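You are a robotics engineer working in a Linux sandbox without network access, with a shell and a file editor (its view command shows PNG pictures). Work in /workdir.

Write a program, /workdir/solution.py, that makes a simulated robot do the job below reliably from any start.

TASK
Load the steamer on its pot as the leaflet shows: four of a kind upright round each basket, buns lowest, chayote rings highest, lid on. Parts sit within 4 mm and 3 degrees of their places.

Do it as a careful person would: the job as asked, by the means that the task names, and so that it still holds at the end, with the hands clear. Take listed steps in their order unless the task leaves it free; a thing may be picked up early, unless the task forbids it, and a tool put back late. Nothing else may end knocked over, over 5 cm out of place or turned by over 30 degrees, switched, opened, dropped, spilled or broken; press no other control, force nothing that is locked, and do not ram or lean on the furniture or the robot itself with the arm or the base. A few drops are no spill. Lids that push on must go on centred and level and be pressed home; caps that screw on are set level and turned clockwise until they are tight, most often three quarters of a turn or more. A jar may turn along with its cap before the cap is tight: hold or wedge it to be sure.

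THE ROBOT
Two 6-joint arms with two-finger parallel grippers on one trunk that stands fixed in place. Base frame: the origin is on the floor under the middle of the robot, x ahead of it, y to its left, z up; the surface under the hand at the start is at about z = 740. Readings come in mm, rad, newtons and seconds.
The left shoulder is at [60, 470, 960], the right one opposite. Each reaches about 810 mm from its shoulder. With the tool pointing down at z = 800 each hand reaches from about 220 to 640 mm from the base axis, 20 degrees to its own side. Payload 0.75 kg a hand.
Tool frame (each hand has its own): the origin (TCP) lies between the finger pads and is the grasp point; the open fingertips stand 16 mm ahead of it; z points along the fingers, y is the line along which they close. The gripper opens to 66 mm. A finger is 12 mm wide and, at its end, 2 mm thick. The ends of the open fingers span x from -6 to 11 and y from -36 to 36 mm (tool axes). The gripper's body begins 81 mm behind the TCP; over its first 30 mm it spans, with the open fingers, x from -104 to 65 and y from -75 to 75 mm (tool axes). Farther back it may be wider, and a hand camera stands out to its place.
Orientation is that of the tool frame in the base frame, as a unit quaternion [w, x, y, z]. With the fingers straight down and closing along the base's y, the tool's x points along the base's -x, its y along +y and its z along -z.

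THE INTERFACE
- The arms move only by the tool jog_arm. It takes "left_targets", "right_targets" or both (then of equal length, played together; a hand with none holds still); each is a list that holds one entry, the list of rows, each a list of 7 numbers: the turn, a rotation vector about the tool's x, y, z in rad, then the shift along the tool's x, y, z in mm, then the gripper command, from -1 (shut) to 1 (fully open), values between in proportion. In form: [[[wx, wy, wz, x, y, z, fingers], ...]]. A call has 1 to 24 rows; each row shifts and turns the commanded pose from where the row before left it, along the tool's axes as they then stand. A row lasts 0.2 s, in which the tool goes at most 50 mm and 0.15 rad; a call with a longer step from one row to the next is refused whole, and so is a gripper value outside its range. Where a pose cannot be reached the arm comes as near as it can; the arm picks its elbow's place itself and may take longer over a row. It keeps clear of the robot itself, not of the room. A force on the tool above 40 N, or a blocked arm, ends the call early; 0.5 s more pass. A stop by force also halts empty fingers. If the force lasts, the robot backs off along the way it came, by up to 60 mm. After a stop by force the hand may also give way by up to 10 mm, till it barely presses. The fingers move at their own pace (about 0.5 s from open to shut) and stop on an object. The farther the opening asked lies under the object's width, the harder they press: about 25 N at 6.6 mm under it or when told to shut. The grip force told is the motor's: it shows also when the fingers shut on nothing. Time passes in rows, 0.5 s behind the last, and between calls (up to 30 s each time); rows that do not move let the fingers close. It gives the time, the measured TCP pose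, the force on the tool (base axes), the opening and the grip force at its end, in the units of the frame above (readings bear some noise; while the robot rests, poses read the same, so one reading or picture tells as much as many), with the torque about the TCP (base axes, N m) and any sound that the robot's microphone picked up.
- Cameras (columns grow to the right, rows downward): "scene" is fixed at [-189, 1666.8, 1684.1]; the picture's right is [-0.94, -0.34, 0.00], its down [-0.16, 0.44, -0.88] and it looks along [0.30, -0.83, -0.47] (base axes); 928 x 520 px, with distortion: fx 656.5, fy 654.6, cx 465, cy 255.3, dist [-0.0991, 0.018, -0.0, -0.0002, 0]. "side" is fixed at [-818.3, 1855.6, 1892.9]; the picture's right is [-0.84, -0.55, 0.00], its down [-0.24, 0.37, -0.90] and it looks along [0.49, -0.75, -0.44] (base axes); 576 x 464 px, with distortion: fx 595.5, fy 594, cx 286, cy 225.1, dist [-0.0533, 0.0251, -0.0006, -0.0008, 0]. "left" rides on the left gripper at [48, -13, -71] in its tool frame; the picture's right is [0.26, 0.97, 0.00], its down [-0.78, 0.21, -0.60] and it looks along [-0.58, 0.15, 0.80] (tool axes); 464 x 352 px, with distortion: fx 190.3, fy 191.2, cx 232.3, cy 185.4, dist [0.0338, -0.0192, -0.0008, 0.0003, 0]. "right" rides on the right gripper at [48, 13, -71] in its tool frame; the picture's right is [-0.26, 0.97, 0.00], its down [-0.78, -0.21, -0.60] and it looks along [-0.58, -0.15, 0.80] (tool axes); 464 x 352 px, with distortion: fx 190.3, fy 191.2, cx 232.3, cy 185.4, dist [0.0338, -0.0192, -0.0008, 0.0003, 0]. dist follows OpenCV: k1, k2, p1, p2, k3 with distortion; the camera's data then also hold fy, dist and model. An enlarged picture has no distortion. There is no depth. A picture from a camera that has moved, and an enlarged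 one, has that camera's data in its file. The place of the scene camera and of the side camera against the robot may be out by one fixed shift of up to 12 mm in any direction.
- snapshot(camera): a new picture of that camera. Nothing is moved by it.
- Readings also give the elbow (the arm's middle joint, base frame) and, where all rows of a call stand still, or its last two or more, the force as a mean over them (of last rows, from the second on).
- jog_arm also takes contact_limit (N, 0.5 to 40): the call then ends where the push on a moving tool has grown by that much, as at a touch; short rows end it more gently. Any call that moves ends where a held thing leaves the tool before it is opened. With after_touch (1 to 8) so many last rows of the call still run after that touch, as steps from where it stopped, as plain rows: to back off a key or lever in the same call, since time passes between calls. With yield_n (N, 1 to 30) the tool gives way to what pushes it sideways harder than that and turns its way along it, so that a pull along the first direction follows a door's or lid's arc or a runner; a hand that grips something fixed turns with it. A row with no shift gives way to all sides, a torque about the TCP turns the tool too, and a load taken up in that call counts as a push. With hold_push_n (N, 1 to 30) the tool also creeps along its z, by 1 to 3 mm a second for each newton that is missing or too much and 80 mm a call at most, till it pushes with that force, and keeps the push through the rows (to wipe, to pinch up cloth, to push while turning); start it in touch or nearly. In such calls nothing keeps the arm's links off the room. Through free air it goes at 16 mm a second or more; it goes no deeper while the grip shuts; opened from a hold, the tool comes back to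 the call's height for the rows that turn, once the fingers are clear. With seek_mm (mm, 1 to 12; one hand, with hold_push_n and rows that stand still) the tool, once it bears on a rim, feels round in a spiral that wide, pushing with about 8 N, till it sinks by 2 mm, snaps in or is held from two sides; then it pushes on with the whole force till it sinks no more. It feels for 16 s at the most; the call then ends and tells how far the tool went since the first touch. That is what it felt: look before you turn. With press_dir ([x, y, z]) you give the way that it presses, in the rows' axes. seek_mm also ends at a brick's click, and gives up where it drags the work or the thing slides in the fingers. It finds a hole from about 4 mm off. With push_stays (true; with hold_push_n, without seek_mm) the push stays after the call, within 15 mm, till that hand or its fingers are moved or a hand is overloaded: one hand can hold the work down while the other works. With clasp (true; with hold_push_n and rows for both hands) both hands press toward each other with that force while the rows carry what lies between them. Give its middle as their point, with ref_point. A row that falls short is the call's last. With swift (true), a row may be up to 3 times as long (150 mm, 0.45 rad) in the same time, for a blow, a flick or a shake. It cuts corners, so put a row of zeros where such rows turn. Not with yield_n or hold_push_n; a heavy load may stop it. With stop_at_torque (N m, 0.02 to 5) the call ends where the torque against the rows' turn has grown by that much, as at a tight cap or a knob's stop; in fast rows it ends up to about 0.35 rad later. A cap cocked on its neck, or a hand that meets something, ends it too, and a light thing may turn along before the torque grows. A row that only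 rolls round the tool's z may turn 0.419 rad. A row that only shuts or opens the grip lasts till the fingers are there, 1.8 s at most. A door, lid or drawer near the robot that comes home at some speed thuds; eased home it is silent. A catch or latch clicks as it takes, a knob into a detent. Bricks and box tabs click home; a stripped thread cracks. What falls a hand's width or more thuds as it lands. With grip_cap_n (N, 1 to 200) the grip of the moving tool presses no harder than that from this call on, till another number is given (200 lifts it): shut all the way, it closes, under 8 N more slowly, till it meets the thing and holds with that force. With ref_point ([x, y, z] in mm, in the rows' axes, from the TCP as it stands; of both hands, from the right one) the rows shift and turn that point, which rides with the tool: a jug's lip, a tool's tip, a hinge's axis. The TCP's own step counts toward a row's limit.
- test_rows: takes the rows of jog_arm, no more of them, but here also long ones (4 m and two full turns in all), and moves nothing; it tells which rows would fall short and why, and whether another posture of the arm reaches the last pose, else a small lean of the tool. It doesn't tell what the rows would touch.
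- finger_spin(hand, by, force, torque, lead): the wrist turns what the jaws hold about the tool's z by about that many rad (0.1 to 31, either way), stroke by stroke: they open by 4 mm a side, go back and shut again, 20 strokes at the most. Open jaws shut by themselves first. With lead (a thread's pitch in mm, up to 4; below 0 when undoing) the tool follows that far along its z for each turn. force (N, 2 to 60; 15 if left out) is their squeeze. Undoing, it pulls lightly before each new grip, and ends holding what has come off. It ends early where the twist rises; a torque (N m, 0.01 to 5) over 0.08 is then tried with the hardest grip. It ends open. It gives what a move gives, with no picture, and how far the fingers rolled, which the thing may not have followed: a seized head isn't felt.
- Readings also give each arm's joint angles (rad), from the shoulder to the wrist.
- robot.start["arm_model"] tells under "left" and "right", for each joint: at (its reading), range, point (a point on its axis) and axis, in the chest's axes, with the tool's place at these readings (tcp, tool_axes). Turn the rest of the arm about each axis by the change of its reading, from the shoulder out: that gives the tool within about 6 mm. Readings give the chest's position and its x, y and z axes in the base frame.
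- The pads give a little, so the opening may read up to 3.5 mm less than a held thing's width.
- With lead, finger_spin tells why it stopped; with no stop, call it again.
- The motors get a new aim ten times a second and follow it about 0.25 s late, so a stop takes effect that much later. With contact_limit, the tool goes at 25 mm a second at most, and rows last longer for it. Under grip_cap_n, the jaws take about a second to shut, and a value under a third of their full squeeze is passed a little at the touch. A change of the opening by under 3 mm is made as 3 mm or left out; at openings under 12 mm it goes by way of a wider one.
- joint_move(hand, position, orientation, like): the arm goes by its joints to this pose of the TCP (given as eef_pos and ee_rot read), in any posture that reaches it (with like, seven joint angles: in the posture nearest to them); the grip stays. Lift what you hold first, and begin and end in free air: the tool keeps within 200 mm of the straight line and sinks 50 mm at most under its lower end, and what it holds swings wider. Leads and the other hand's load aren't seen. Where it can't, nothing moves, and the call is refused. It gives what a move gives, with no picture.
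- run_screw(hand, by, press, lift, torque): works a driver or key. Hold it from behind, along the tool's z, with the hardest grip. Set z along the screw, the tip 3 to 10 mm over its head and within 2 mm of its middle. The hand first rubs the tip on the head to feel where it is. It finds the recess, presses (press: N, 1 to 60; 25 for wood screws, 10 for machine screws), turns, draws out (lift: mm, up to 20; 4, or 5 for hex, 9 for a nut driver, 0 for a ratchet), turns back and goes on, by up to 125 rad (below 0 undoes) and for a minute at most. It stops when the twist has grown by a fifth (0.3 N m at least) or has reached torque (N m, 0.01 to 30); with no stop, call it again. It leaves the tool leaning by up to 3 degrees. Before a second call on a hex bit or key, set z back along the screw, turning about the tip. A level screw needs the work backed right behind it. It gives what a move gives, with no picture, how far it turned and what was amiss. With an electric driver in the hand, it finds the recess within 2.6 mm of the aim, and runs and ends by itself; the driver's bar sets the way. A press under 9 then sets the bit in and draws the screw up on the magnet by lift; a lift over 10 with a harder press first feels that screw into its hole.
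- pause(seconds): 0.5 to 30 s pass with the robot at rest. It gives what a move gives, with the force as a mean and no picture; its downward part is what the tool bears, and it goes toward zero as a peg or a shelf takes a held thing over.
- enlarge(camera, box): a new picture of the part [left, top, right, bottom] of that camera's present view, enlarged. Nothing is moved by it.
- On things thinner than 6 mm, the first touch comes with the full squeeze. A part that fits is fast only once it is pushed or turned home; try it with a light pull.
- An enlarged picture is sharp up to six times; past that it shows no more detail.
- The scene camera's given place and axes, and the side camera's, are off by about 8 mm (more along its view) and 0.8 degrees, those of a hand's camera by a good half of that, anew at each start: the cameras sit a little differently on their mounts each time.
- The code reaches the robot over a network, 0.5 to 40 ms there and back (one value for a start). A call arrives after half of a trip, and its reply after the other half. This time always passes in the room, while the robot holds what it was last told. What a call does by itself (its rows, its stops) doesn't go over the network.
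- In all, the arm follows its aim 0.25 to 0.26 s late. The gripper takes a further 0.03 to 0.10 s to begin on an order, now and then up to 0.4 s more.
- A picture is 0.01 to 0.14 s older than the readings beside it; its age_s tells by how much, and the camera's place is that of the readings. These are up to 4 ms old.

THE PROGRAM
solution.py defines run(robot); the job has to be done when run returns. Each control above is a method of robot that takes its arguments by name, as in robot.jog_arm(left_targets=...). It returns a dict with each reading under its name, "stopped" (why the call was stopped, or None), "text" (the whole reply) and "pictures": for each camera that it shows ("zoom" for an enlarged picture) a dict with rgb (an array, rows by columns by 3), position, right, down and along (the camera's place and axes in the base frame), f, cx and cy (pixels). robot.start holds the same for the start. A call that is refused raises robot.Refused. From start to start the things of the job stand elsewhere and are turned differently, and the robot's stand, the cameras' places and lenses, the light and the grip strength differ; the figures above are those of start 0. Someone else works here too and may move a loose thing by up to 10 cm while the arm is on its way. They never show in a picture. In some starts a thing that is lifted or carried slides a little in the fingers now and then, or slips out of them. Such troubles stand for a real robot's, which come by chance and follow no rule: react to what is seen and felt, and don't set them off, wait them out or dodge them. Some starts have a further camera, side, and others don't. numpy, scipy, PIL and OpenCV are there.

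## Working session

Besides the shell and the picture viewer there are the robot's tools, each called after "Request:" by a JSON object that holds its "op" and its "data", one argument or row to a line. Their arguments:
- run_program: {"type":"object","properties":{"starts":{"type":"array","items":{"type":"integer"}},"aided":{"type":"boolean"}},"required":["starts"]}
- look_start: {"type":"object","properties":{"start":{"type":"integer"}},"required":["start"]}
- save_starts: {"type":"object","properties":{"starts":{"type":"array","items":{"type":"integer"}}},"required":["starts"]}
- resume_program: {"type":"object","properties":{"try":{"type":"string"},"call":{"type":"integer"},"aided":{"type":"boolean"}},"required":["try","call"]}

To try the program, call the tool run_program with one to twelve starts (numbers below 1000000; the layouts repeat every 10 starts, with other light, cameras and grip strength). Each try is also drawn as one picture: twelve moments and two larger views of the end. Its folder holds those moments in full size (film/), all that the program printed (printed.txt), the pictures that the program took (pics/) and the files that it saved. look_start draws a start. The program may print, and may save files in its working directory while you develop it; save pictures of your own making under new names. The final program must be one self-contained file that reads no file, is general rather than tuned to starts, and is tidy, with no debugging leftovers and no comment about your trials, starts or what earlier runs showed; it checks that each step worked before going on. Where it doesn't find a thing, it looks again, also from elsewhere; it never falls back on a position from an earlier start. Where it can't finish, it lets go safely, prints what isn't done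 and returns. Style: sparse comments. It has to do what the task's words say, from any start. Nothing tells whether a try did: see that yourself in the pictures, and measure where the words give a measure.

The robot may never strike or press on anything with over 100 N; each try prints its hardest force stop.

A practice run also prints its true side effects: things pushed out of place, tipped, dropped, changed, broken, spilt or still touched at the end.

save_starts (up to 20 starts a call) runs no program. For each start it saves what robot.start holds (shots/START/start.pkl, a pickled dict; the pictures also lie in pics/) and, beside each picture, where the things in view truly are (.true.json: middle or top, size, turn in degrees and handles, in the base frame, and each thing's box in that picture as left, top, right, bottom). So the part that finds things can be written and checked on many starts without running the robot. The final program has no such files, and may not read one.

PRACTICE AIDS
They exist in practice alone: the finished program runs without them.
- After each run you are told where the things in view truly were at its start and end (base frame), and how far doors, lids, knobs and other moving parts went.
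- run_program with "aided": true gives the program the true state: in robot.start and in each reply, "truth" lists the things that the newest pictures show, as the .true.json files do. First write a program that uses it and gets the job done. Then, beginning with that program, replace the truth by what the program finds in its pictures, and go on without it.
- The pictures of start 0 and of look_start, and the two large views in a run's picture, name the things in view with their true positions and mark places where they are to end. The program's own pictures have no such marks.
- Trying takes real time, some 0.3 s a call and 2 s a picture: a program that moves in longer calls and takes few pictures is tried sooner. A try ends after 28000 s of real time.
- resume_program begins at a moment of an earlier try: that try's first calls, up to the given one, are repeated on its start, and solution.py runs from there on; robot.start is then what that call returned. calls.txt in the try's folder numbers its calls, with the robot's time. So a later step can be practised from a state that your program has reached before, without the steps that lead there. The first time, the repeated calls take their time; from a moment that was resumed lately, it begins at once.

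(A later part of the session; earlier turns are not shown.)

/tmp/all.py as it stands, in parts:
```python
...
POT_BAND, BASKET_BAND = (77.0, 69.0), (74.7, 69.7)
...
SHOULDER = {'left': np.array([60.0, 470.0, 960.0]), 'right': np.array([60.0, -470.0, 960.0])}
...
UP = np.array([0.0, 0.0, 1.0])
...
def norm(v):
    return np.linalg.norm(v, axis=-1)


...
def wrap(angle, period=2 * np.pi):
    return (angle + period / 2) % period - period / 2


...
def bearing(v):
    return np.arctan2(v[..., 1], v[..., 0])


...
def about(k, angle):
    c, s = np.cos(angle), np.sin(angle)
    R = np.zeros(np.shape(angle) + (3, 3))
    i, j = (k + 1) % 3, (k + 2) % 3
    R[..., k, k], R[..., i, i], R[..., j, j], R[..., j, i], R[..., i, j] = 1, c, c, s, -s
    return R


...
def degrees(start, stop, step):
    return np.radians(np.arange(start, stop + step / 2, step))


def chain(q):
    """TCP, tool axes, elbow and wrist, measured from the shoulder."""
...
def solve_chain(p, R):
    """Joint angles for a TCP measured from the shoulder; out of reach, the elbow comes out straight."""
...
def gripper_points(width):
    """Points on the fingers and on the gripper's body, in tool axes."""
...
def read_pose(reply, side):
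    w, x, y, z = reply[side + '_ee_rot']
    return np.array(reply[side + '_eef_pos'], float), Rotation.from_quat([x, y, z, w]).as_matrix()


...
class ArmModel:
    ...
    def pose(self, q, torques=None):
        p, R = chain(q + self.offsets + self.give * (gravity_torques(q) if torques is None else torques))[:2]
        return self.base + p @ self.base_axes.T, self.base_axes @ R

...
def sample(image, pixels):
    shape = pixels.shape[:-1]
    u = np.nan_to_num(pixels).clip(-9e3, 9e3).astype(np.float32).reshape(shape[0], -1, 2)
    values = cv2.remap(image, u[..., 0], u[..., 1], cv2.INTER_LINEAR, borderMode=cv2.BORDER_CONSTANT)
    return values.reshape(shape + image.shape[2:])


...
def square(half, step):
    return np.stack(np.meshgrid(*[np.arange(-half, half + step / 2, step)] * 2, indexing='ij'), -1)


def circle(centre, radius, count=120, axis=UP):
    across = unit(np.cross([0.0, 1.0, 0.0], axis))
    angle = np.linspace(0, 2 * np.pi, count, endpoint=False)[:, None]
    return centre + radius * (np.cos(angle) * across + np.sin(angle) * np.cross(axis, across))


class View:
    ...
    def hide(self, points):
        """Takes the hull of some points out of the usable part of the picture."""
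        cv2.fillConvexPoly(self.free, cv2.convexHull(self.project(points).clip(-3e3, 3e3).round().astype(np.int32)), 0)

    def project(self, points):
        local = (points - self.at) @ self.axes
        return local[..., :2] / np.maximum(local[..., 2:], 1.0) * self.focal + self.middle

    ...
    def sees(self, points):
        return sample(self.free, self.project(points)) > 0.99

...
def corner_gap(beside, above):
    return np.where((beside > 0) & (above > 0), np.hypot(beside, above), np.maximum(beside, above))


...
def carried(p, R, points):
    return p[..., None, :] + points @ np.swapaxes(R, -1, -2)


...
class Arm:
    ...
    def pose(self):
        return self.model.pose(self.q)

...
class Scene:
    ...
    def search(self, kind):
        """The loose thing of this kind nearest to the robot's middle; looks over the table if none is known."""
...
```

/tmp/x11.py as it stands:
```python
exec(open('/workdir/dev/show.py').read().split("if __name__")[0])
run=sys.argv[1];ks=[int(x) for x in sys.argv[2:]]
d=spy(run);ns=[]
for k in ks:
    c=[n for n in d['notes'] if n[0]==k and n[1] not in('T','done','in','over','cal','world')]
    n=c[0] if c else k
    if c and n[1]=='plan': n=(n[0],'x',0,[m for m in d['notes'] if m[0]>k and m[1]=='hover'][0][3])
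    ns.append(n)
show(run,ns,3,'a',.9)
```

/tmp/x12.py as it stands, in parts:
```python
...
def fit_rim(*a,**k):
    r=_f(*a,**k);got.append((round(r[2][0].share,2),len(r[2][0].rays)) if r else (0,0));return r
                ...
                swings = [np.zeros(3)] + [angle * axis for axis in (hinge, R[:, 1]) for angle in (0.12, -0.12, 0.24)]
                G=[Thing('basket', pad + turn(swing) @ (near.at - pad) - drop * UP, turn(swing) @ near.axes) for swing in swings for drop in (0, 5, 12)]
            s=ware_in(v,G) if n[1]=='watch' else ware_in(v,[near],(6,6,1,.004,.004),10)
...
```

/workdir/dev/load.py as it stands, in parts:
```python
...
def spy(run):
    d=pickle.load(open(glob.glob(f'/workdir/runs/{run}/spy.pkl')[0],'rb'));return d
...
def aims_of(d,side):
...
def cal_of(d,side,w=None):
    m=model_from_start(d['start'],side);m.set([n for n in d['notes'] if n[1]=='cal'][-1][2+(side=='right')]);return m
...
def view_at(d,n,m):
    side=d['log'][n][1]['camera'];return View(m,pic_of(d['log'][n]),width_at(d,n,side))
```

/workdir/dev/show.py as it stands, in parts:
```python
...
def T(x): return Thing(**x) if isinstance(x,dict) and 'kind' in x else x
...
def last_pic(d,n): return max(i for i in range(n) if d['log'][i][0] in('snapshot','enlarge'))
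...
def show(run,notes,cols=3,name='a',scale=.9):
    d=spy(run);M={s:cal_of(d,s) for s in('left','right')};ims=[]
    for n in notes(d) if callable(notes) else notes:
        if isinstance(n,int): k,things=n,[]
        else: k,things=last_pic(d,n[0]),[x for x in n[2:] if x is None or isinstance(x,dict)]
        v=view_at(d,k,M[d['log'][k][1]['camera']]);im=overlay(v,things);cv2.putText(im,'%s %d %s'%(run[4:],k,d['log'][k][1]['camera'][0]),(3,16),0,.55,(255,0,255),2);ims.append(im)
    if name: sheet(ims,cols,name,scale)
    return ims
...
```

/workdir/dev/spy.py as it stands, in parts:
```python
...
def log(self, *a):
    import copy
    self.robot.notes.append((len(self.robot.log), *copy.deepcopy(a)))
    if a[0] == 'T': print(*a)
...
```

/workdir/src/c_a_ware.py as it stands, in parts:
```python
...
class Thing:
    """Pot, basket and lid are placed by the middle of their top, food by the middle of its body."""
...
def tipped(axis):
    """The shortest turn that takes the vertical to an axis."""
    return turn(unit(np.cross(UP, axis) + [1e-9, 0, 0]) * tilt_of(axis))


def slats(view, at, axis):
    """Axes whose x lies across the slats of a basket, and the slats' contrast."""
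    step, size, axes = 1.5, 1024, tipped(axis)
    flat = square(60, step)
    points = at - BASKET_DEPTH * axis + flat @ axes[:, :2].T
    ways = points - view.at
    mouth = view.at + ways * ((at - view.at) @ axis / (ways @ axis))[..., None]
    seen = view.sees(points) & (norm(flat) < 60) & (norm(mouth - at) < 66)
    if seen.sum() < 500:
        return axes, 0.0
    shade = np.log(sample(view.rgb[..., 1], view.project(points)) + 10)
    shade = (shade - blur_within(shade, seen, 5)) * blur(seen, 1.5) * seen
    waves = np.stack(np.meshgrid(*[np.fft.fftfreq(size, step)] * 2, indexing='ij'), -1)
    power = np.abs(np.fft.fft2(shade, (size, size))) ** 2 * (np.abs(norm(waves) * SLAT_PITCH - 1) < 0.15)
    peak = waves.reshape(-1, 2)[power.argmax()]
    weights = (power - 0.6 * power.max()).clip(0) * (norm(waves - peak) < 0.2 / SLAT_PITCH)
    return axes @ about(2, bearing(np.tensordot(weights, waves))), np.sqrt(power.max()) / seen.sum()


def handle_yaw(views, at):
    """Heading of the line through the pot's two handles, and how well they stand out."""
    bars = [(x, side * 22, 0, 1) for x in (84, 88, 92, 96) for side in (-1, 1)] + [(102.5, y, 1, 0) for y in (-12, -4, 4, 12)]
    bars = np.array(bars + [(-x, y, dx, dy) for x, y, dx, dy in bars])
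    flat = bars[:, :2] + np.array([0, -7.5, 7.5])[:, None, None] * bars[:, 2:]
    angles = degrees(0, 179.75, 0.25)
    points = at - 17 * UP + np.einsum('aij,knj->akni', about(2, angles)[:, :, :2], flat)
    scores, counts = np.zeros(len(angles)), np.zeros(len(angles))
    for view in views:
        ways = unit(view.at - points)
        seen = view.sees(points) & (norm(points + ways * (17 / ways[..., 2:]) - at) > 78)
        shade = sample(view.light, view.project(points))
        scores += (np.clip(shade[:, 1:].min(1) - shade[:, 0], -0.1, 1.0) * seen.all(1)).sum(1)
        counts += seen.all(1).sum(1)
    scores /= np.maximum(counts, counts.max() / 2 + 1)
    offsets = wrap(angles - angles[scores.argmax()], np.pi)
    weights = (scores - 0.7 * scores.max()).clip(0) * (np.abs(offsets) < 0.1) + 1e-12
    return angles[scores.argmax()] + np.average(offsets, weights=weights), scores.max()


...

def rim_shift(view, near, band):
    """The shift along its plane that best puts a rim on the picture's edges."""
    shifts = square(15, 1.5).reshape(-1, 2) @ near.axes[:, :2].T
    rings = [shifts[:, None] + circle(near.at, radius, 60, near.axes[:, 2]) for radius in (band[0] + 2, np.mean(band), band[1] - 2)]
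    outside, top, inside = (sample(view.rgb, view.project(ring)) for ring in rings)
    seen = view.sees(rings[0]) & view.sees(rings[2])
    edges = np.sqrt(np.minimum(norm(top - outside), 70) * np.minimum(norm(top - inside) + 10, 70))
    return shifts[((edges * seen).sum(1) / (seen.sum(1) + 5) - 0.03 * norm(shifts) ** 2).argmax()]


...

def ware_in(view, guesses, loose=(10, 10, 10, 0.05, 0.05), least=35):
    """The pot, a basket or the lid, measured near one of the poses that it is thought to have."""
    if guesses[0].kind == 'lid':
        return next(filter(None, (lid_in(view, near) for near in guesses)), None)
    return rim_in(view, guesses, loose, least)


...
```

```bash
cd /workdir; python3 - <<'E'
p='src/c_a_ware.py';s=open(p).read()
a=s.index("def rim_shift(");b=s.index("def ware_in(")
s=s[:a]+'''def rim_contrast(view, centres, axis, band):
    """How well rims with these middles lie on the picture's edges."""
    rings = [centres[..., None, :] + circle(np.zeros(3), radius, 60, axis) for radius in (band[0] + 2, np.mean(band), band[1] - 2)]
    outside, top, inside = (sample(view.rgb, view.project(ring)) for ring in rings)
    seen = view.sees(rings[0]) & view.sees(rings[2])
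    edges = np.sqrt(np.minimum(norm(top - outside), 70) * np.minimum(norm(top - inside) + 10, 70))
    return (edges * seen).sum(-1) / (seen.sum(-1) + 5)


def rim_in(view, guesses, loose, least):
    kind, fits = guesses[0].kind, []
    band = POT_BAND if kind == 'pot' else BASKET_BAND
    for near in guesses:
        axis, shifts = near.axes[:, 2], square(15, 1.5).reshape(-1, 2) @ near.axes[:, :2].T
        shift = shifts[(rim_contrast(view, near.at + shifts, axis, band) - 0.03 * norm(shifts) ** 2).argmax()]
        for start in (near.at, near.at + shift):
            fit = fit_rim([view], start, band, loose, (4, 3, 2, 1.5), axis)
            if fit and len(fit[2][0].rays) > least and norm(fit[0] - near.at) < 28 and fit[2][0].share > 0.68:
                fits.append(fit[2][0])
        if near is guesses[0] and any(fit.share > 0.88 for fit in fits):
            break
    if fits:
        best = max(fits, key=lambda fit: rim_contrast(view, fit.centre, fit.axis, band) + 10 * fit.share)
        axes = tipped(best.axis) @ tipped(guesses[0].axes[:, 2]).T @ guesses[0].axes
        if kind == 'basket':
            across, contrast = slats(view, best.centre, best.axis)
            if contrast > 0.03:
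                axes = across @ about(2, np.pi * (across[:, 0] @ axes[:, 0] < 0))
        return Thing(kind, best.centre, axes)


'''+s[b:]
open(p,'w').write(s)
E
sed -i 's/for drop in (0, 5, 12)\]/for drop in (0, 8)]/' /tmp/x12.py; time python3 /tmp/x12.py
```

```text
017_start0 W @544:0.83/71 d0.1 H
017_start1 W @666:0.82/98 d0.0 H
017_start2 W @292:0.80/96 d0.0 @543:0.75/90 d0.1 H @300:0.91/64 new @308:0.84/61 d0.1
017_start3 W @95:0.81/84 d0.0 H @75:0.40/10 NONE
017_start4 W @81:0.83/80 d0.0 H
017_start5 W H
017_start6 W @474:0.84/75 d0.0 H @97:0.79/31 new
017_start7 W H
017_start8 W @549:0.84/76 d0.0 H @78:1.00/16 new @85:0.88/35 new
017_start9 W H @78:1.00/14 new
020_start0 W @514:0.84/79 d0.0 @522:0.82/78 d0.6 H
020_start1 W @119:0.92/111 d10.0 @177:0.94/16 NONE H @93:0.82/33 new @126:0.53/20 NONE @135:0.58/21 NONE @144:0.59/27 NONE @156:0.56/20 NONE @164:0.59/10 NONE
020_start2 W @322:0.82/98 d0.0 @572:0.78/93 d0.2 H
020_start3 W @99:0.82/99 d0.0 H
020_start4 W @575:0.76/91 d0.1 H
020_start5 W @295:0.80/78 d0.1 @527:0.75/72 d0.1 @537:0.83/90 d1.5 @543:0.83/100 d0.1 H
020_start6 W @472:0.81/73 d0.1 @476:0.84/75 d0.0 H @96:0.79/31 d0.0
020_start7 W @86:0.44/8 NONE @107:0.79/11 new @345:0.88/22 NONE H @359:0.54/32 NONE
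020_start8 W H @78:1.00/16 d5.6
020_start9 W H @78:1.00/16 new
real	2m8.303s
user	2m30.621s
sys	0m2.977s
```

```bash
cd /workdir; python3 dev/show.py 020_start9 60 260 | cut -c1-190; cat /tmp/w2.py /tmp/v6.py
```

```text
72 plan basket 5.59 5.57 grip[-58.  44. -13.][-0.17 -0.3  -0.94]
78 hover left bas[385.5 219.4 804.6] y87.9 t0.5 None
78 T 78 a basket is not where it was
81 plan basket 5.58 5.57 grip[-21.  70. -13.][ 0.34  0.06 -0.94]
85 hover left bas[385.5 219.6 804.8] y88.0 t0.3 bas[385.7 220.2 805. ] y88.3 t0.4
87 down [-0.    0.99 -1.95]
88 shut basket 4.40
91 watch bas[463.3  -2.  903.7] y9.5 t2.2 bas[458.3  -2.6 904.6] y1.2 t1.4 pot[486.7 -27.2 810.6] y9.6 t0.0
93 watch bas[486.6 -29.5 876.8] y9.4 t2.8 bas[486.4 -29.2 877.3] y22.3 t3.3 pot[486.8 -27.2 810.3] y9.6 t0.0
95 watch bas[487.6 -29.1 875.4] y9.6 t2.8 bas[487.3 -29.2 875.4] y5.0 t2.8 pot[486.8 -27.2 810.3] y9.6 t0.0
97 watch bas[487.8 -29.2 877.1] y9.3 t2.9 bas[487.9 -29.3 877.2] y12.2 t3.0 pot[486.8 -27.2 810.3] y9.6 t0.0
99 watch bas[487.4 -27.9 876.1] y9.7 t2.6 bas[487.4 -27.9 876. ] y8.1 t2.5 pot[486.8 -27.2 810.3] y9.6 t0.0
102 watch bas[487.6 -29.1 872.5] y9.4 t1.6 bas[487.7 -28.9 872.5] y6.5 t1.7 pot[486.8 -27.2 810.3] y9.6 t0.0
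107 watch bas[488.1 -27.9 871.3] y9.5 t1.5 bas[488.1 -28.  871.1] y8.5 t1.6 pot[486.8 -27.2 810.3] y9.6 t0.0
111 watch bas[488.6 -27.2 873.1] y9.6 t1.9 bas[488.4 -27.2 872.9] y10.9 t1.7 pot[486.8 -27.2 810.3] y9.6 t0.0
111 over [ 0.02 -0.35 14.63] [-2.67  1.04  1.34]
114 step [-0.11 -0.26 -0.21] [-0.60, 0.30, -1.70]
116 step [ 1.03 -0.17  0.08] [3.50, -5.50, -1.20]
117 watch bas[487.1 -27.1 862.2] y9.3 t1.4 bas[487.2 -27.2 862.4] y7.8 t1.4 pot[486.8 -27.2 810.3] y9.6 t0.0
117 in [-0.94  0.15  4.08] [-2.27  0.86 -1.82] 1.42
119 watch bas[487.1 -28.9 877.5] y9.7 t2.5 bas[486.9 -28.7 877.5] y16.7 t2.5 pot[486.8 -27.2 810.3] y9.6 t0.0
121 watch bas[487.  -28.4 876.2] y9.5 t2.5 bas[486.9 -28.4 875.9] y6.2 t2.6 pot[486.8 -27.2 810.3] y9.6 t0.0
121 T 121 the basket did not go into the rim below
133 plan basket 5.58 5.57 grip[ -9.  72. -13.][ 0.34 -0.   -0.94]
137 hover left bas[386.7 214.8 805. ] y84.6 t0.2 bas[386.4 215.  805.2] y84.8 t0.2
139 down [-0.25 -0.07 -2.01]
140 shut basket 5.70
143 watch bas[464.7  -0.8 902.5] y9.7 t2.6 bas[461.1  -1.6 901.7] y8.7 t2.5 pot[486.9 -27.2 810.6] y9.6 t0.0
145 watch bas[487.4 -29.9 875.8] y9.3 t2.6 bas[487.1 -29.5 876. ] y10.7 t3.4 pot[487.  -27.1 810.4] y9.6 t0.0
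149 watch bas[487.8 -30.9 873.1] y9.5 t3.5 bas[487.7 -31.  873.1] y7.4 t3.4 pot[487.  -27.1 810.4] y9.6 t0.0
158 watch bas[488.  -29.1 872. ] y9.7 t3.1 bas[487.9 -29.  871.7] y9.8 t3.4 pot[487.  -27.1 810.4] y9.6 t0.0
163 watch bas[487.7 -30.6 871.1] y9.4 t3.0 bas[487.8 -30.6 871. ] y8.5 t2.9 pot[487.  -27.1 810.4] y9.6 t0.0
163 over [ 0.03 -0.68 12.65] [ 0.33  0.67 -1.09]
166 step [-0.16  0.32 -0.97] [1.60, -2.70, 0.10]
167 step [ 0.11  0.03 -0.2 ] [2.40, -2.60, -1.00]
168 watch bas[487.8 -29.3 862.6] y9.9 t2.4 bas[487.8 -29.4 862.8] y9.5 t2.4 pot[487.  -27.1 810.4] y9.6 t0.0
168 in [-0.25 -0.2   4.4 ] [-0.38  0.88 -0.13] 2.36
171 watch bas[487.8 -29.4 862.8] y9.5 t2.4 bas[487.2 -27.9 857.8] y9.6 t0.6 pot[487.  -27.1 810.4] y9.6 t0.0
171 done basket [ 0.16 -0.76 -0.64] 0.60 -0.01
173 examine right bun[ 408.9 -233.6  762.1] y0.0 t0.0 bun[ 410.7 -233.4  764.2] y0.2 t8.1
174 direct right bun[ 410.7 -233.4  764.2] y0.0 t0.0 0 [6.80, False, -0.44]
177 hover right bun[ 410.7 -233.4  764.2] y0.0 t0.0 bun[ 410.3 -233.   764.4] y0.1 t4.3
180 down [-0.75  0.11 -1.33]
181 shut bun 31.30
189 hand bun[507.2   1.4 879.7] y-114.7 t0.9 bun[508.2   3.3 880.7] y0.0 t3.8 [2.42 0.1  0.05]
189 rim [ 0.04 -0.04  0.48]
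193 slot right 0 [-0.77  0.35 -0.44] [ 0.77 -0.35  1.24]
196 left bun[510.7   2.4 829. ] y0.0 t0.0 False [ 2.16 -0.18  0.13]
198 examine right bun[ 303.9 -438.1  762.6] y0.0 t0.0 bun[ 303.  -437.6  760.8] y-1.4 t45.4
201 examine right bun[ 303.  -437.6  760.8] y-1.4 t45.4 bun[ 302.9 -438.3  759.9] y-1.4 t46.4
202 aside right bun[ 302.9 -438.3  759.9] y-1.4 t46.4 [339.55  32.99 740.  ] 5.30 [  5.   -35.     6.53]
204 hover right bun[ 302.9 -438.3  759.9] y-1.4 t46.4 bun[ 302.6 -438.2  760. ] y-3.4 t48.5
207 down [-0.31 -0.05 -1.16]
208 shut bun 32.10
212 hand bun[337.4  35.4 803.2] y175.4 t3.0 bun[339.1  35.3 803.5] y0.0 t7.9 [1.56 0.15 0.64]
213 T 213 the right arm was out of reach
231 examine right bun[ 301.4 -438.6  764.3] y-2.9 t50.7 bun[ 302.1 -442.7  764.2] y-5.5 t52.8
234 examine right bun[ 302.1 -442.7  764.2] y-5.5 t52.8 bun[ 304.6 -439.5  760.4] y-3.1 t51.0
235 aside right bun[ 304.6 -439.5  760.4] y-3.1 t51.0 [339.55  32.99 740.  ] 4.39 [  5.   -35.    11.02]
237 hover right bun[ 304.6 -439.5  760.4] y-3.1 t51.0 bun[ 304.3 -439.7  760.5] y-6.6 t55.0
240 down [ 0.35  1.22 -0.56]
241 shut bun 29.20
246 hand bun[341.2  35.7 804.8] y174.9 t6.3 bun[341.4  35.7 804.3] y0.2 t8.5 [-0.12 -0.01  0.5 ]
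247 T 247 the right arm was out of reach
exec(open('/workdir/dev/show.py').read().split("if __name__")[0])
run=sys.argv[1];d=spy(run)
for n in map(int,sys.argv[2:]):
    name,k,r=d['log'][n];print(n,name,{a:b for a,b in r.items() if a not in('truth','pictures') and not a.startswith('chest') and not a.endswith(('torque','ee_rot','gripper_force','z of'))})
exec(open('/workdir/dev/show.py').read().split("if __name__")[0])
def trace(run,side,a,b):
    d=spy(run);m=cal_of(d,side)
    for n,A,q,r in aims_of(d,side):
        if a<=n<=b: print(n,len(A),q.round(3),'lead',(1000*(A[-1]-q)).round().astype(int),m.pose(q)[0].round(1),np.round(r[side+'_ft_force']),r['stopped'] and r['stopped'][:30] or '')
if __name__=='__main__':
  np.set_printoptions(precision=3)
  trace(sys.argv[1],sys.argv[2],int(sys.argv[3]),int(sys.argv[4]))
```

```bash
cd /workdir; python3 /tmp/v6.py 020_start9 right 208 216; python3 /tmp/w2.py 020_start9 212 | cut -c1-1500; python3 /tmp/x11.py 020_start9 93 95 97 145 149 163
```

```text
208 8 [ 0.138 -0.133  2.614 -0.048  0.496  0.081] lead [ -3 -14 -16   6   3  -3] [ 304.8 -437.6  832.6] [-1.  0. -4.] 
209 22 [ 0.71   0.209  1.733 -0.338  1.051 -0.8  ] lead [  6  -4 -20  -4  -2  -3] [ 432.2 -225.5  942.1] [-3. -3. -0.] 
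210 22 [ 1.295  0.818  1.259 -0.746  0.997 -1.43 ] lead [ -1 -10   0  -9   0   5] [327.2  35.4 810.7] [0. 1. 1.] 
212 7 [ 1.295  0.821  1.259 -0.747  0.996 -1.428] lead [ -1  67  -1 -44 -55  72] [327.3  35.5 809.6] [0. 1. 2.] 
213 1 [ 1.295  0.821  1.258 -0.747  0.996 -1.429] lead [ -1  66   0 -44 -55  72] [327.3  35.6 809.6] [0. 0. 2.] 
214 1 [ 1.295  0.822  1.257 -0.747  0.999 -1.428] lead [  0 -23 -10  -4  -1   0] [327.4  35.2 809.5] [ 0.  0. -0.] 
215 1 [ 1.295  0.821  1.257 -0.743  0.999 -1.43 ] lead [  1 -23 -10  -7  -1   2] [327.3  35.2 809.4] [ 0. -1. -1.] 
216 18 [ 0.945  0.399  1.5   -0.464  1.098 -1.124] lead [ -5 -34   1   1  -1   6] [ 417.1 -115.1  933.8] [4. 5. 0.] 
212 jog_arm {'stopped': None, 't': 357.2, 'left_eef_pos': [359.4, 443.6, 1032.0], 'left_ft_force': [3.0, -0.8, 0.6], 'left_gripper_width': 21.6, 'left_joint angles': [0.077, -0.187, 0.0, 1.871, 0.017, 1.459, 0.061], 'left_elbow': [63.1, 470.1, 1266.1], 'right_eef_pos': [321.2, 35.1, 814.6], 'right_ft_force': [0.5, 0.6, 1.9], 'right_gripper_width': 30.0, 'right_joint angles': [1.295, 0.822, 0.0, 1.257, -0.747, 0.998, -1.428], 'right_elbow': [131.0, -220.0, 1121.1], 'right hand out of reach, approached as far as the arm can': "row 2 (row 2: the arm would meet the robot's body; short by 7.0 mm and 0.0 rad)"}
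```

View /workdir/v/a.png

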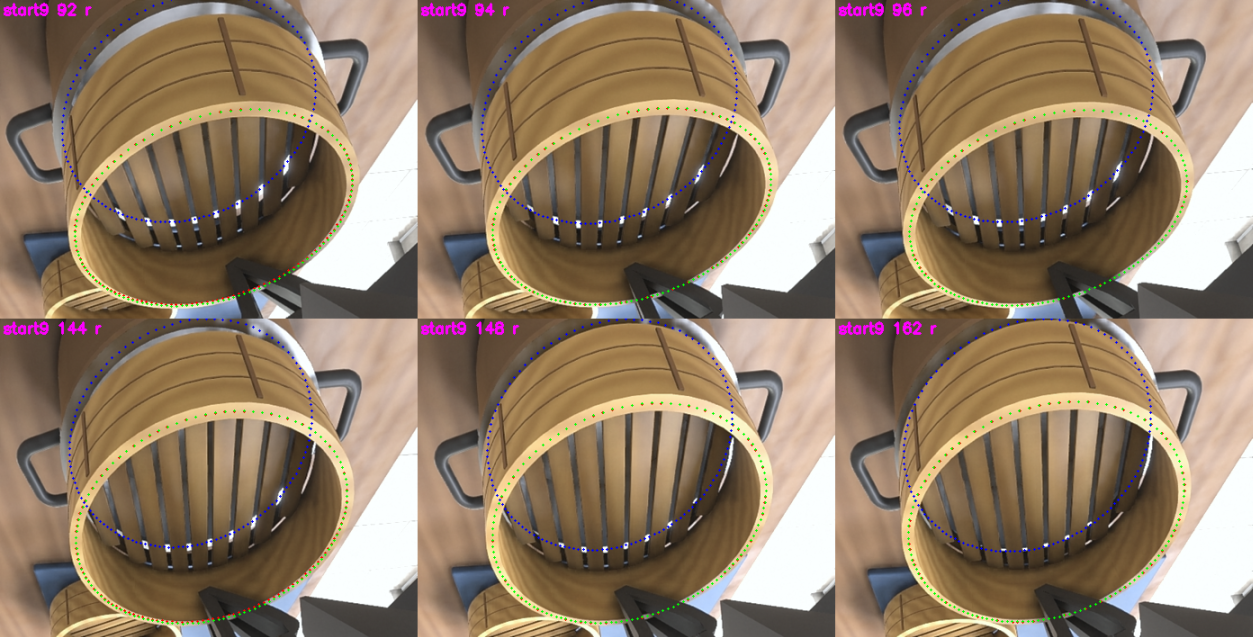

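```bash
cd /workdir; cat > /tmp/y2.py <<'E'
exec(open('/workdir/dev/show.py').read().split("if __name__")[0])
import inspect
src=open('/workdir/src/c_a_ware.py').read();src=src[src.index('def slats'):src.index('def handle_yaw')]
def variant(expr):
    g=dict(globals());exec(src.replace("np.log(sample(view.rgb[..., 1], view.project(points)) + 10)",expr),g);return g['slats']
V=[slats]+[variant("sample(np.log(view.rgb[..., 1].clip(0) + 10) + %s * view.yellowness, view.project(points))"%k) for k in (1,2)]
f='/tmp/y2.pkl'
rows=[]
for run in sorted(glob.glob('/workdir/runs/020_*')+glob.glob('/workdir/runs/017_*')):
    run=run.split('/')[-1];d=spy(run);M={s:cal_of(d,s) for s in('left','right')};E=[]
    for n in d['notes']:
        if n[1]=='watch' and n[3] and n[3]['kind']=='basket':
            old=T(n[3]);k=last_pic(d,n[0])
            if d['log'][k][1]['camera']=='left': k-=1
            tt=d['log'][k][2].get('truth');tt=tt['things'] if isinstance(tt,dict) else tt
            tt=[t for t in tt if 'basket' in t['name'] and norm(np.array(t['centre'])+28*UP-old.at)<20]
            if not tt: continue
            v=view_at(d,k,M['right'])
            r=[e[2] for e in d['log'][:k] if isinstance(e[2],dict) and 'left_eef_pos' in e[2]][-1];p,R=read_pose(r,'left');p,R=M['left'].pose(solve_chain(p-SHOULDER['left'],R))
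            for part in gripper_points(r['left_gripper_width']+6): v.hide(carried(p,R,part))
            o=[S(v,old.at,old.axes[:,2]) for S in V]
            E.append([wrap(np.degrees(bearing(a[:,0]))-tt[0]['yaw'],90) for a,c in o]+[c for a,c in o])
    E=np.array(E);ok=E[:,3]>0
    if ok.any(): print(run,len(E),ok.sum(),'mean',E[ok,:3].mean(0),'sd',E[ok,:3].std(0),'max',np.abs(E[ok,:3]-np.median(E[ok,:3],0)).max(0),'minc',E[ok,3:].min(0)*100)
E
time python3 /tmp/y2.py
```

```text
017_start0 18 18 mean [-0.43 -0.56 -0.43] sd [1.11 0.5  0.35] max [2.94 1.56 0.64] minc [3.97 5.3  9.61]
017_start1 15 15 mean [0.92 0.9  0.87] sd [0.34 0.33 0.33] max [0.82 0.77 0.74] minc [14.4  13.74 12.7 ]
017_start2 23 22 mean [-0.37 -0.33 -0.29] sd [0.43 0.43 0.48] max [0.99 0.93 0.97] minc [9.64 9.09 8.42]
017_start3 5 5 mean [1.48 1.42 1.39] sd [0.2  0.27 0.32] max [0.49 0.66 0.79] minc [15.97 19.38 20.39]
017_start4 5 5 mean [-0.55 -0.6  -0.63] sd [0.27 0.26 0.25] max [0.44 0.46 0.45] minc [12.45 12.1  11.57]
017_start5 16 16 mean [-0.07 -0.47 -0.37] sd [2.36 0.5  0.44] max [9.19 0.91 0.85] minc [ 2.8   7.97 11.88]
017_start6 15 15 mean [0.13 0.06 0.  ] sd [0.39 0.4  0.42] max [0.81 0.81 0.88] minc [9.62 9.56 9.4 ]
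017_start8 18 18 mean [-0.61  0.05  0.16] sd [2.65 0.43 0.36] max [9.91 0.64 0.65] minc [ 3.32  6.75 10.44]
017_start9 19 19 mean [1.16 0.46 0.53] sd [1.53 0.53 0.38] max [4.3  1.28 1.14] minc [ 6.17  2.81 10.03]
020_start0 18 18 mean [-1.1  -0.72 -0.55] sd [2.04 0.59 0.28] max [7.42 2.21 0.66] minc [ 4.08  6.05 10.  ]
020_start1 5 5 mean [0.73 0.71 0.7 ] sd [0.4  0.43 0.44] max [0.52 0.54 0.58] minc [15.47 14.66 13.48]
020_start2 20 20 mean [-0.39 -0.41 -0.42] sd [0.41 0.41 0.41] max [0.88 0.95 0.98] minc [11.71 11.31 10.71]
020_start3 15 15 mean [1.91 1.86 1.83] sd [0.39 0.4  0.41] max [0.73 0.68 0.66] minc [15.04 14.87 14.32]
020_start4 15 15 mean [-1.1  -1.12 -1.14] sd [0.47 0.46 0.45] max [1.22 1.23 1.25] minc [12.56 12.15 11.19]
020_start5 18 18 mean [-1.33 -0.81 -0.7 ] sd [1.44 0.54 0.42] max [4.02 1.   0.74] minc [ 3.64  8.79 11.5 ]
020_start6 15 15 mean [0.24 0.22 0.19] sd [0.46 0.42 0.4 ] max [0.8  0.73 0.66] minc [9.67 9.7  9.63]
020_start7 16 16 mean [-1.25 -1.19 -1.1 ] sd [0.84 0.5  0.34] max [3.07 1.43 0.67] minc [6.87 6.09 7.79]
020_start8 16 16 mean [-0.15  0.22  0.25] sd [1.46 0.45 0.38] max [5.78 1.11 0.91] minc [ 3.52  7.12 10.73]
020_start9 31 31 mean [1.72 0.46 0.54] sd [2.69 0.75 0.38] max [6.88 2.83 0.85] minc [4.83 2.78 9.78]
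real	1m11.750s
user	2m15.315s
sys	0m4.259s
```

```bash
cd /workdir; cat > /tmp/y3.py <<'E'
exec(open('/workdir/dev/show.py').read().split("if __name__")[0])
for run in sorted(glob.glob('/workdir/runs/0*')):
    run=run.split('/')[-1]
    try: d=spy(run)
    except Exception: continue
    for n,(name,k,r) in enumerate(d['log']):
        if isinstance(r,dict):
            for a,b in r.items():
                if 'out of reach' in a:
                    side=a.split()[0];q=np.array(r[side+'_joint angles'])[[0,1,3,4,5,6]]
                    print(run,n,side,r[side+'_eef_pos'],'elbow',r[side+'_elbow'],q.round(2),'other',r[('left' if side=='right' else 'right')+'_eef_pos'],b[b.index(':')+2:][:50])
E
python3 /tmp/y3.py | cut -c1-250 | tail -40
```

```text
015_start1 324 left [363.5, 445.3, 1241.1] elbow [119.0, 466.9, 1260.0] [ 0.05 -0.    0.93  0.06  2.19  0.11] other [517.0, -227.2, 836.8] joint 5 at its end (1 is at the shoulder); short b
015_start4 414 left [393.2, 620.7, 1088.2] elbow [199.0, 549.9, 1220.1] [-0.52  0.36  1.08  0.22  2.19  0.57] other [528.1, -167.4, 835.5] joint 5 at its end (1 is at the shoulder); short b
015_start4 421 left [392.2, 620.3, 1087.9] elbow [199.0, 549.9, 1220.1] [-0.52  0.36  1.08  0.23  2.19  0.57] other [527.4, -168.0, 835.5] joint 5 at its end (1 is at the shoulder); short b
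017_start0 628 left [210.5, 136.0, 842.8] elbow [103.9, 393.0, 1253.0] [ 1.05  0.1   2.36  0.66  0.28 -0.96] other [378.5, -453.6, 1029.0] the arm would meet the robot's body; short by 27.0
017_start1 303 right [273.2, -0.9, 794.3] elbow [136.9, -197.1, 1075.0] [ 1.3   0.99  0.94 -0.4   1.52 -0.79] other [360.8, 441.4, 1028.7] the arm would meet the robot's body; short by 12.0
017_start1 315 right [274.1, -13.6, 799.0] elbow [119.1, -255.1, 1170.0] [ 1.3   0.62  1.66 -0.7   0.72 -1.49] other [362.0, 442.8, 1030.0] the arm would meet the robot's body; short by 3.0 
017_start1 328 right [272.8, -7.3, 798.2] elbow [121.0, -221.0, 1127.1] [ 1.33  0.8   1.32 -0.55  1.17 -1.1 ] other [362.5, 440.0, 1030.3] the arm would meet the robot's body; short by 3.0 
017_start1 341 right [273.9, -5.3, 797.3] elbow [129.1, -208.1, 1101.0] [ 1.31  0.89  1.12 -0.47  1.36 -0.96] other [362.5, 441.6, 1031.3] the arm would meet the robot's body; short by 5.0 
017_start1 354 right [273.2, -4.1, 796.9] elbow [134.0, -199.9, 1083.1] [ 1.3   0.96  0.99 -0.42  1.49 -0.86] other [362.9, 441.0, 1030.6] the arm would meet the robot's body; short by 4.0 
017_start1 367 right [274.2, -12.1, 799.0] elbow [118.1, -250.1, 1164.8] [ 1.31  0.64  1.62 -0.69  0.78 -1.42] other [362.4, 442.0, 1030.0] the arm would meet the robot's body; short by 7.0 
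017_start5 861 left [312.4, 0.7, 806.6] elbow [139.9, 271.1, 1178.0] [ 1.19  0.58  1.77 -0.94  0.37 -1.77] other [368.9, -447.7, 1032.3] the arm would meet the robot's body; short by 9.0 
017_start5 891 left [312.9, -0.8, 807.0] elbow [140.1, 271.0, 1178.0] [ 1.19  0.58  1.76 -0.91  0.38 -1.79] other [368.8, -447.8, 1032.3] the arm would meet the robot's body; short by 9.0 
017_start5 917 left [313.2, -1.5, 805.7] elbow [141.0, 270.1, 1176.9] [ 1.18  0.59  1.76 -0.92  0.37 -1.79] other [368.8, -447.8, 1032.3] the arm would meet the robot's body; short by 9.0 
017_start5 945 right [319.8, 17.1, 798.3] elbow [141.1, -194.0, 1065.2] [ 1.28  1.02  0.9  -0.6   1.42 -1.03] other [365.4, 450.9, 1031.5] the arm would meet the robot's body; short by 7.0 
017_start5 1018 left [314.4, -1.6, 805.4] elbow [140.9, 270.0, 1176.0] [ 1.19  0.59  1.76 -0.93  0.38 -1.78] other [369.4, -449.1, 1032.0] the arm would meet the robot's body; short by 9.0 
017_start7 162 left [244.8, -179.3, 805.2] elbow [125.1, 189.1, 1062.0] [ 1.34  1.04  0.83 -0.24  0.77 -2.76] other [373.3, -446.0, 1032.3] the arm would meet the robot's body; short by 4.0 
017_start7 175 left [245.4, -181.8, 807.6] elbow [125.1, 188.8, 1061.9] [ 1.34  1.03  0.83 -0.25  0.75 -2.76] other [373.3, -446.5, 1031.5] the arm would meet the robot's body; short by 4.0 
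017_start7 188 left [244.7, -181.0, 806.7] elbow [125.0, 189.2, 1062.0] [ 1.34  1.03  0.83 -0.25  0.76 -2.75] other [374.0, -445.9, 1031.7] the arm would meet the robot's body; short by 3.0 
017_start7 201 left [246.2, -179.6, 805.3] elbow [125.9, 188.8, 1060.9] [ 1.34  1.04  0.82 -0.24  0.78 -2.76] other [373.4, -445.5, 1032.3] the arm would meet the robot's body; short by 12.0
017_start7 214 left [244.7, -180.7, 806.4] elbow [125.0, 188.8, 1062.0] [ 1.34  1.03  0.83 -0.25  0.76 -2.75] other [374.1, -445.4, 1032.1] the arm would meet the robot's body; short by 11.0
017_start7 227 left [245.7, -179.8, 805.6] elbow [125.1, 189.1, 1060.9] [ 1.34  1.04  0.82 -0.25  0.78 -2.76] other [373.6, -445.8, 1032.7] the arm would meet the robot's body; short by 5.0 
017_start7 240 left [248.8, -176.6, 773.8] elbow [153.8, 191.9, 1046.0] [1.25 1.09 0.82 0.21 0.74 2.65] other [373.5, -446.4, 1032.9] the arm would meet the robot's body; short by 6.0 
017_start7 255 left [247.3, -176.0, 773.1] elbow [152.9, 191.9, 1047.0] [1.25 1.09 0.83 0.21 0.73 2.66] other [373.7, -446.7, 1032.4] the arm would meet the robot's body; short by 5.0 
017_start7 270 left [246.5, -181.6, 807.0] elbow [125.0, 188.9, 1061.8] [ 1.34  1.04  0.82 -0.25  0.76 -2.76] other [374.3, -446.0, 1032.7] the arm would meet the robot's body; short by 5.0 
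020_start9 212 right [321.2, 35.1, 814.6] elbow [131.0, -220.0, 1121.1] [ 1.3   0.82  1.26 -0.75  1.   -1.43] other [359.4, 443.6, 1032.0] the arm would meet the robot's body; short by 7.0 
020_start9 246 right [324.3, 34.1, 813.2] elbow [131.8, -219.1, 1118.8] [ 1.29  0.83  1.25 -0.75  1.   -1.43] other [359.3, 443.7, 1032.0] the arm would meet the robot's body; short by 7.0 
020_start9 530 left [327.8, 33.9, 805.7] elbow [137.1, 254.0, 1161.9] [ 1.23  0.65  1.61 -0.81  0.82 -1.36] other [349.7, -458.3, 1029.3] the arm would meet the robot's body; short by 9.0 
020_start9 552 right [323.8, 37.8, 827.4] elbow [125.2, -219.0, 1122.0] [ 1.32  0.82  1.26 -0.85  1.02 -1.36] other [358.9, 444.8, 1031.7] the arm would meet the robot's body; short by 8.0 
020_start9 759 right [322.4, 38.0, 814.9] elbow [131.1, -217.0, 1117.1] [ 1.3   0.83  1.23 -0.75  1.01 -1.43] other [358.8, 444.0, 1033.3] the arm would meet the robot's body; short by 11.0
020_start9 784 right [321.1, 38.6, 815.1] elbow [130.0, -218.1, 1119.0] [ 1.3   0.83  1.24 -0.75  1.   -1.44] other [358.8, 444.0, 1033.3] the arm would meet the robot's body; short by 10.0
```

```bash
cd /workdir; python3 - <<'E'
p='src/c_a_ware.py';s=open(p).read()
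s=s.replace("shade = np.log(sample(view.rgb[..., 1], view.project(points)) + 10)\n    shade = (shade - blur_within","shade = sample(view.light + 2 * view.yellowness, view.project(points))\n    shade = (shade - blur_within")
open(p,'w').write(s)
E
cat > /tmp/y4.py <<'E'
exec(open('/workdir/dev/show.py').read().split("if __name__")[0])
import re
ev=[]
for run in sorted(glob.glob('/workdir/runs/0[12][07]*')):
    run=run.split('/')[-1]
    try: d=spy(run)
    except Exception: continue
    for side in('left','right'):
      for n,A,q,r in aims_of(d,side):
        for a,b in r.items():
            if a.startswith(side) and 'out of reach' in a and 'body' in b:
                row=int(re.search(r'row (\d+)',b).group(1));sh=float(re.search(r'short by ([\d.]+)',b).group(1))
                qq=A[row-1];p,R,el,wr=chain(qq);S=SHOULDER[side];f,h=gripper_points(56);P=carried(p+S,R,np.concatenate([f,h]))
                g=corner_gap(P[:,0]-172,P[:,2]-833);i=g.argmin()
                print(run[:3],run[-1],n,side[0],'short',sh,'tcp',(p+S).round(),'z',R[:,2].round(2),'x',R[:,0].round(2),'wrist',(wr+S).round(),'elb',(el+S).round(),'gap %.0f'%g[i],np.concatenate([f,h])[i],P[i].round())
E
python3 /tmp/y4.py | awk 'NR%2==0 || /^020/'; python3 - <<'E'
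import cv2,glob
a=cv2.imread('/workdir/start0/pics/000_scene.png');b=cv2.imread('/workdir/start0/pics/000_side.png')
print(sorted(glob.glob('/workdir/runs/020_start9/film/*'))[:14])
cv2.imwrite('/workdir/v/a.png',cv2.resize(a[60:520,300:928],None,fx=2,fy=2,interpolation=cv2.INTER_CUBIC))
E
```

```text
017 1 303 r short 12.0 tcp [279.   1. 780.] z [ 0.3  -0.37 -0.88] x [ 0.48 -0.74  0.47] wrist [219.  75. 956.] elb [ 140. -194. 1064.] gap -7 [-110.   34. -110.] [165. 104. 823.]
017 1 328 r short 3.0 tcp [273.  -2. 801.] z [ 0.46 -0.16 -0.87] x [ 0.78 -0.4   0.48] wrist [182.  30. 976.] elb [ 120. -221. 1127.] gap -16 [-110.   34.  -81.] [136.  24. 817.]
017 1 354 r short 4.0 tcp [274.  -1. 799.] z [ 0.33 -0.35 -0.88] x [ 0.54 -0.69  0.48] wrist [207.  69. 975.] elb [ 134. -200. 1084.] gap -11 [-110.   34.  -81.] [161.  82. 816.]
017 5 861 l short 9.0 tcp [313.  -3. 803.] z [ 0.46 -0.37 -0.8 ] x [ 0.66 -0.47  0.59] wrist [220.  71. 964.] elb [ 141.  269. 1176.] gap -3 [-110.   34. -110.] [169.  62. 828.]
017 5 917 l short 9.0 tcp [314.  -4. 802.] z [ 0.46 -0.38 -0.8 ] x [ 0.66 -0.47  0.59] wrist [221.  71. 963.] elb [ 142.  268. 1174.] gap -2 [-110.   34. -110.] [170.  61. 826.]
017 5 945 r short 7.0 tcp [319.  21. 798.] z [ 0.51 -0.28 -0.81] x [ 0.62 -0.54  0.57] wrist [218.  77. 960.] elb [ 140. -193. 1063.] gap 3 [-110.   34. -110.] [175.  84. 821.]
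017 7 175 l short 4.0 tcp [ 244. -185.  812.] z [ 0.28 -0.47 -0.84] x [ 0.38 -0.75  0.54] wrist [189. -92. 979.] elb [ 124.  189. 1063.] gap -14 [-110.   34.  -81.] [150. -81. 819.]
017 7 201 l short 12.0 tcp [ 243. -184.  798.] z [ 0.28 -0.46 -0.85] x [ 0.38 -0.75  0.53] wrist [188. -92. 967.] elb [ 125.  187. 1056.] gap -23 [-110.   34.  -81.] [149. -80. 807.]
017 7 227 l short 5.0 tcp [ 244. -183.  808.] z [ 0.28 -0.46 -0.85] x [ 0.38 -0.75  0.53] wrist [189. -92. 977.] elb [ 124.  189. 1061.] gap -16 [-110.   34.  -81.] [149. -79. 817.]
017 7 255 l short 5.0 tcp [ 254. -182.  782.] z [ 0.04 -0.53 -0.85] x [-0.05 -0.85  0.53] wrist [247. -77. 952.] elb [ 155.  192. 1046.] gap 5 [-22.  76. -81.] [ 177. -119.  835.]
020 9 530 l short 9.0 tcp [333.  29. 801.] z [ 0.58 -0.02 -0.82] x [0.82 0.01 0.58] wrist [218.  33. 964.] elb [ 139.  250. 1157.] gap 7 [-110.  -34. -110.] [179.  64. 827.]
020 9 212 r short 7.0 tcp [323.  37. 812.] z [ 0.6   0.02 -0.8 ] x [ 0.8  -0.03  0.6 ] wrist [202.  32. 971.] elb [ 131. -219. 1119.] gap -1 [-110.   34. -110.] [168.   4. 832.]
020 9 246 r short 7.0 tcp [323.  39. 813.] z [ 0.61  0.03 -0.8 ] x [ 0.8  -0.03  0.6 ] wrist [202.  33. 972.] elb [ 131. -218. 1119.] gap -0 [-110.   34. -110.] [168.   5. 833.]
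020 9 552 r short 8.0 tcp [325.  40. 822.] z [ 0.67  0.02 -0.74] x [ 0.74 -0.04  0.67] wrist [191.  35. 970.] elb [ 126. -217. 1119.] gap -2 [-110.   34. -110.] [170.   7. 828.]
020 9 759 r short 11.0 tcp [323.  40. 806.] z [ 0.61  0.02 -0.8 ] x [ 0.8  -0.03  0.6 ] wrist [202.  36. 965.] elb [ 131. -215. 1113.] gap -4 [-110.   34. -110.] [168.   8. 826.]
020 9 784 r short 10.0 tcp [326.  39. 808.] z [ 0.6   0.02 -0.8 ] x [ 0.8  -0.03  0.6 ] wrist [205.  35. 967.] elb [ 133. -216. 1114.] gap -1 [-110.   34. -110.] [171.   6. 828.]
['/workdir/runs/020_start9/film/00_0s.png', '/workdir/runs/020_start9/film/01_58s.png', '/workdir/runs/020_start9/film/02_139s.png', '/workdir/runs/020_start9/film/03_225s.png', '/workdir/runs/020_start9/film/04_346s.png', '/workdir/runs/020_start9/film/05_536s.png', '/workdir/runs/020_start9/film/06_820s.png', '/workdir/runs/020_start9/film/07_1011s.png', '/workdir/runs/020_start9/film/08_1249s.png', '/workdir/runs/020_start9/film/09_1539s.png', '/workdir/runs/020_start9/film/10_2002s.png', '/workdir/runs/020_start9/film/11_2398s.png']
```

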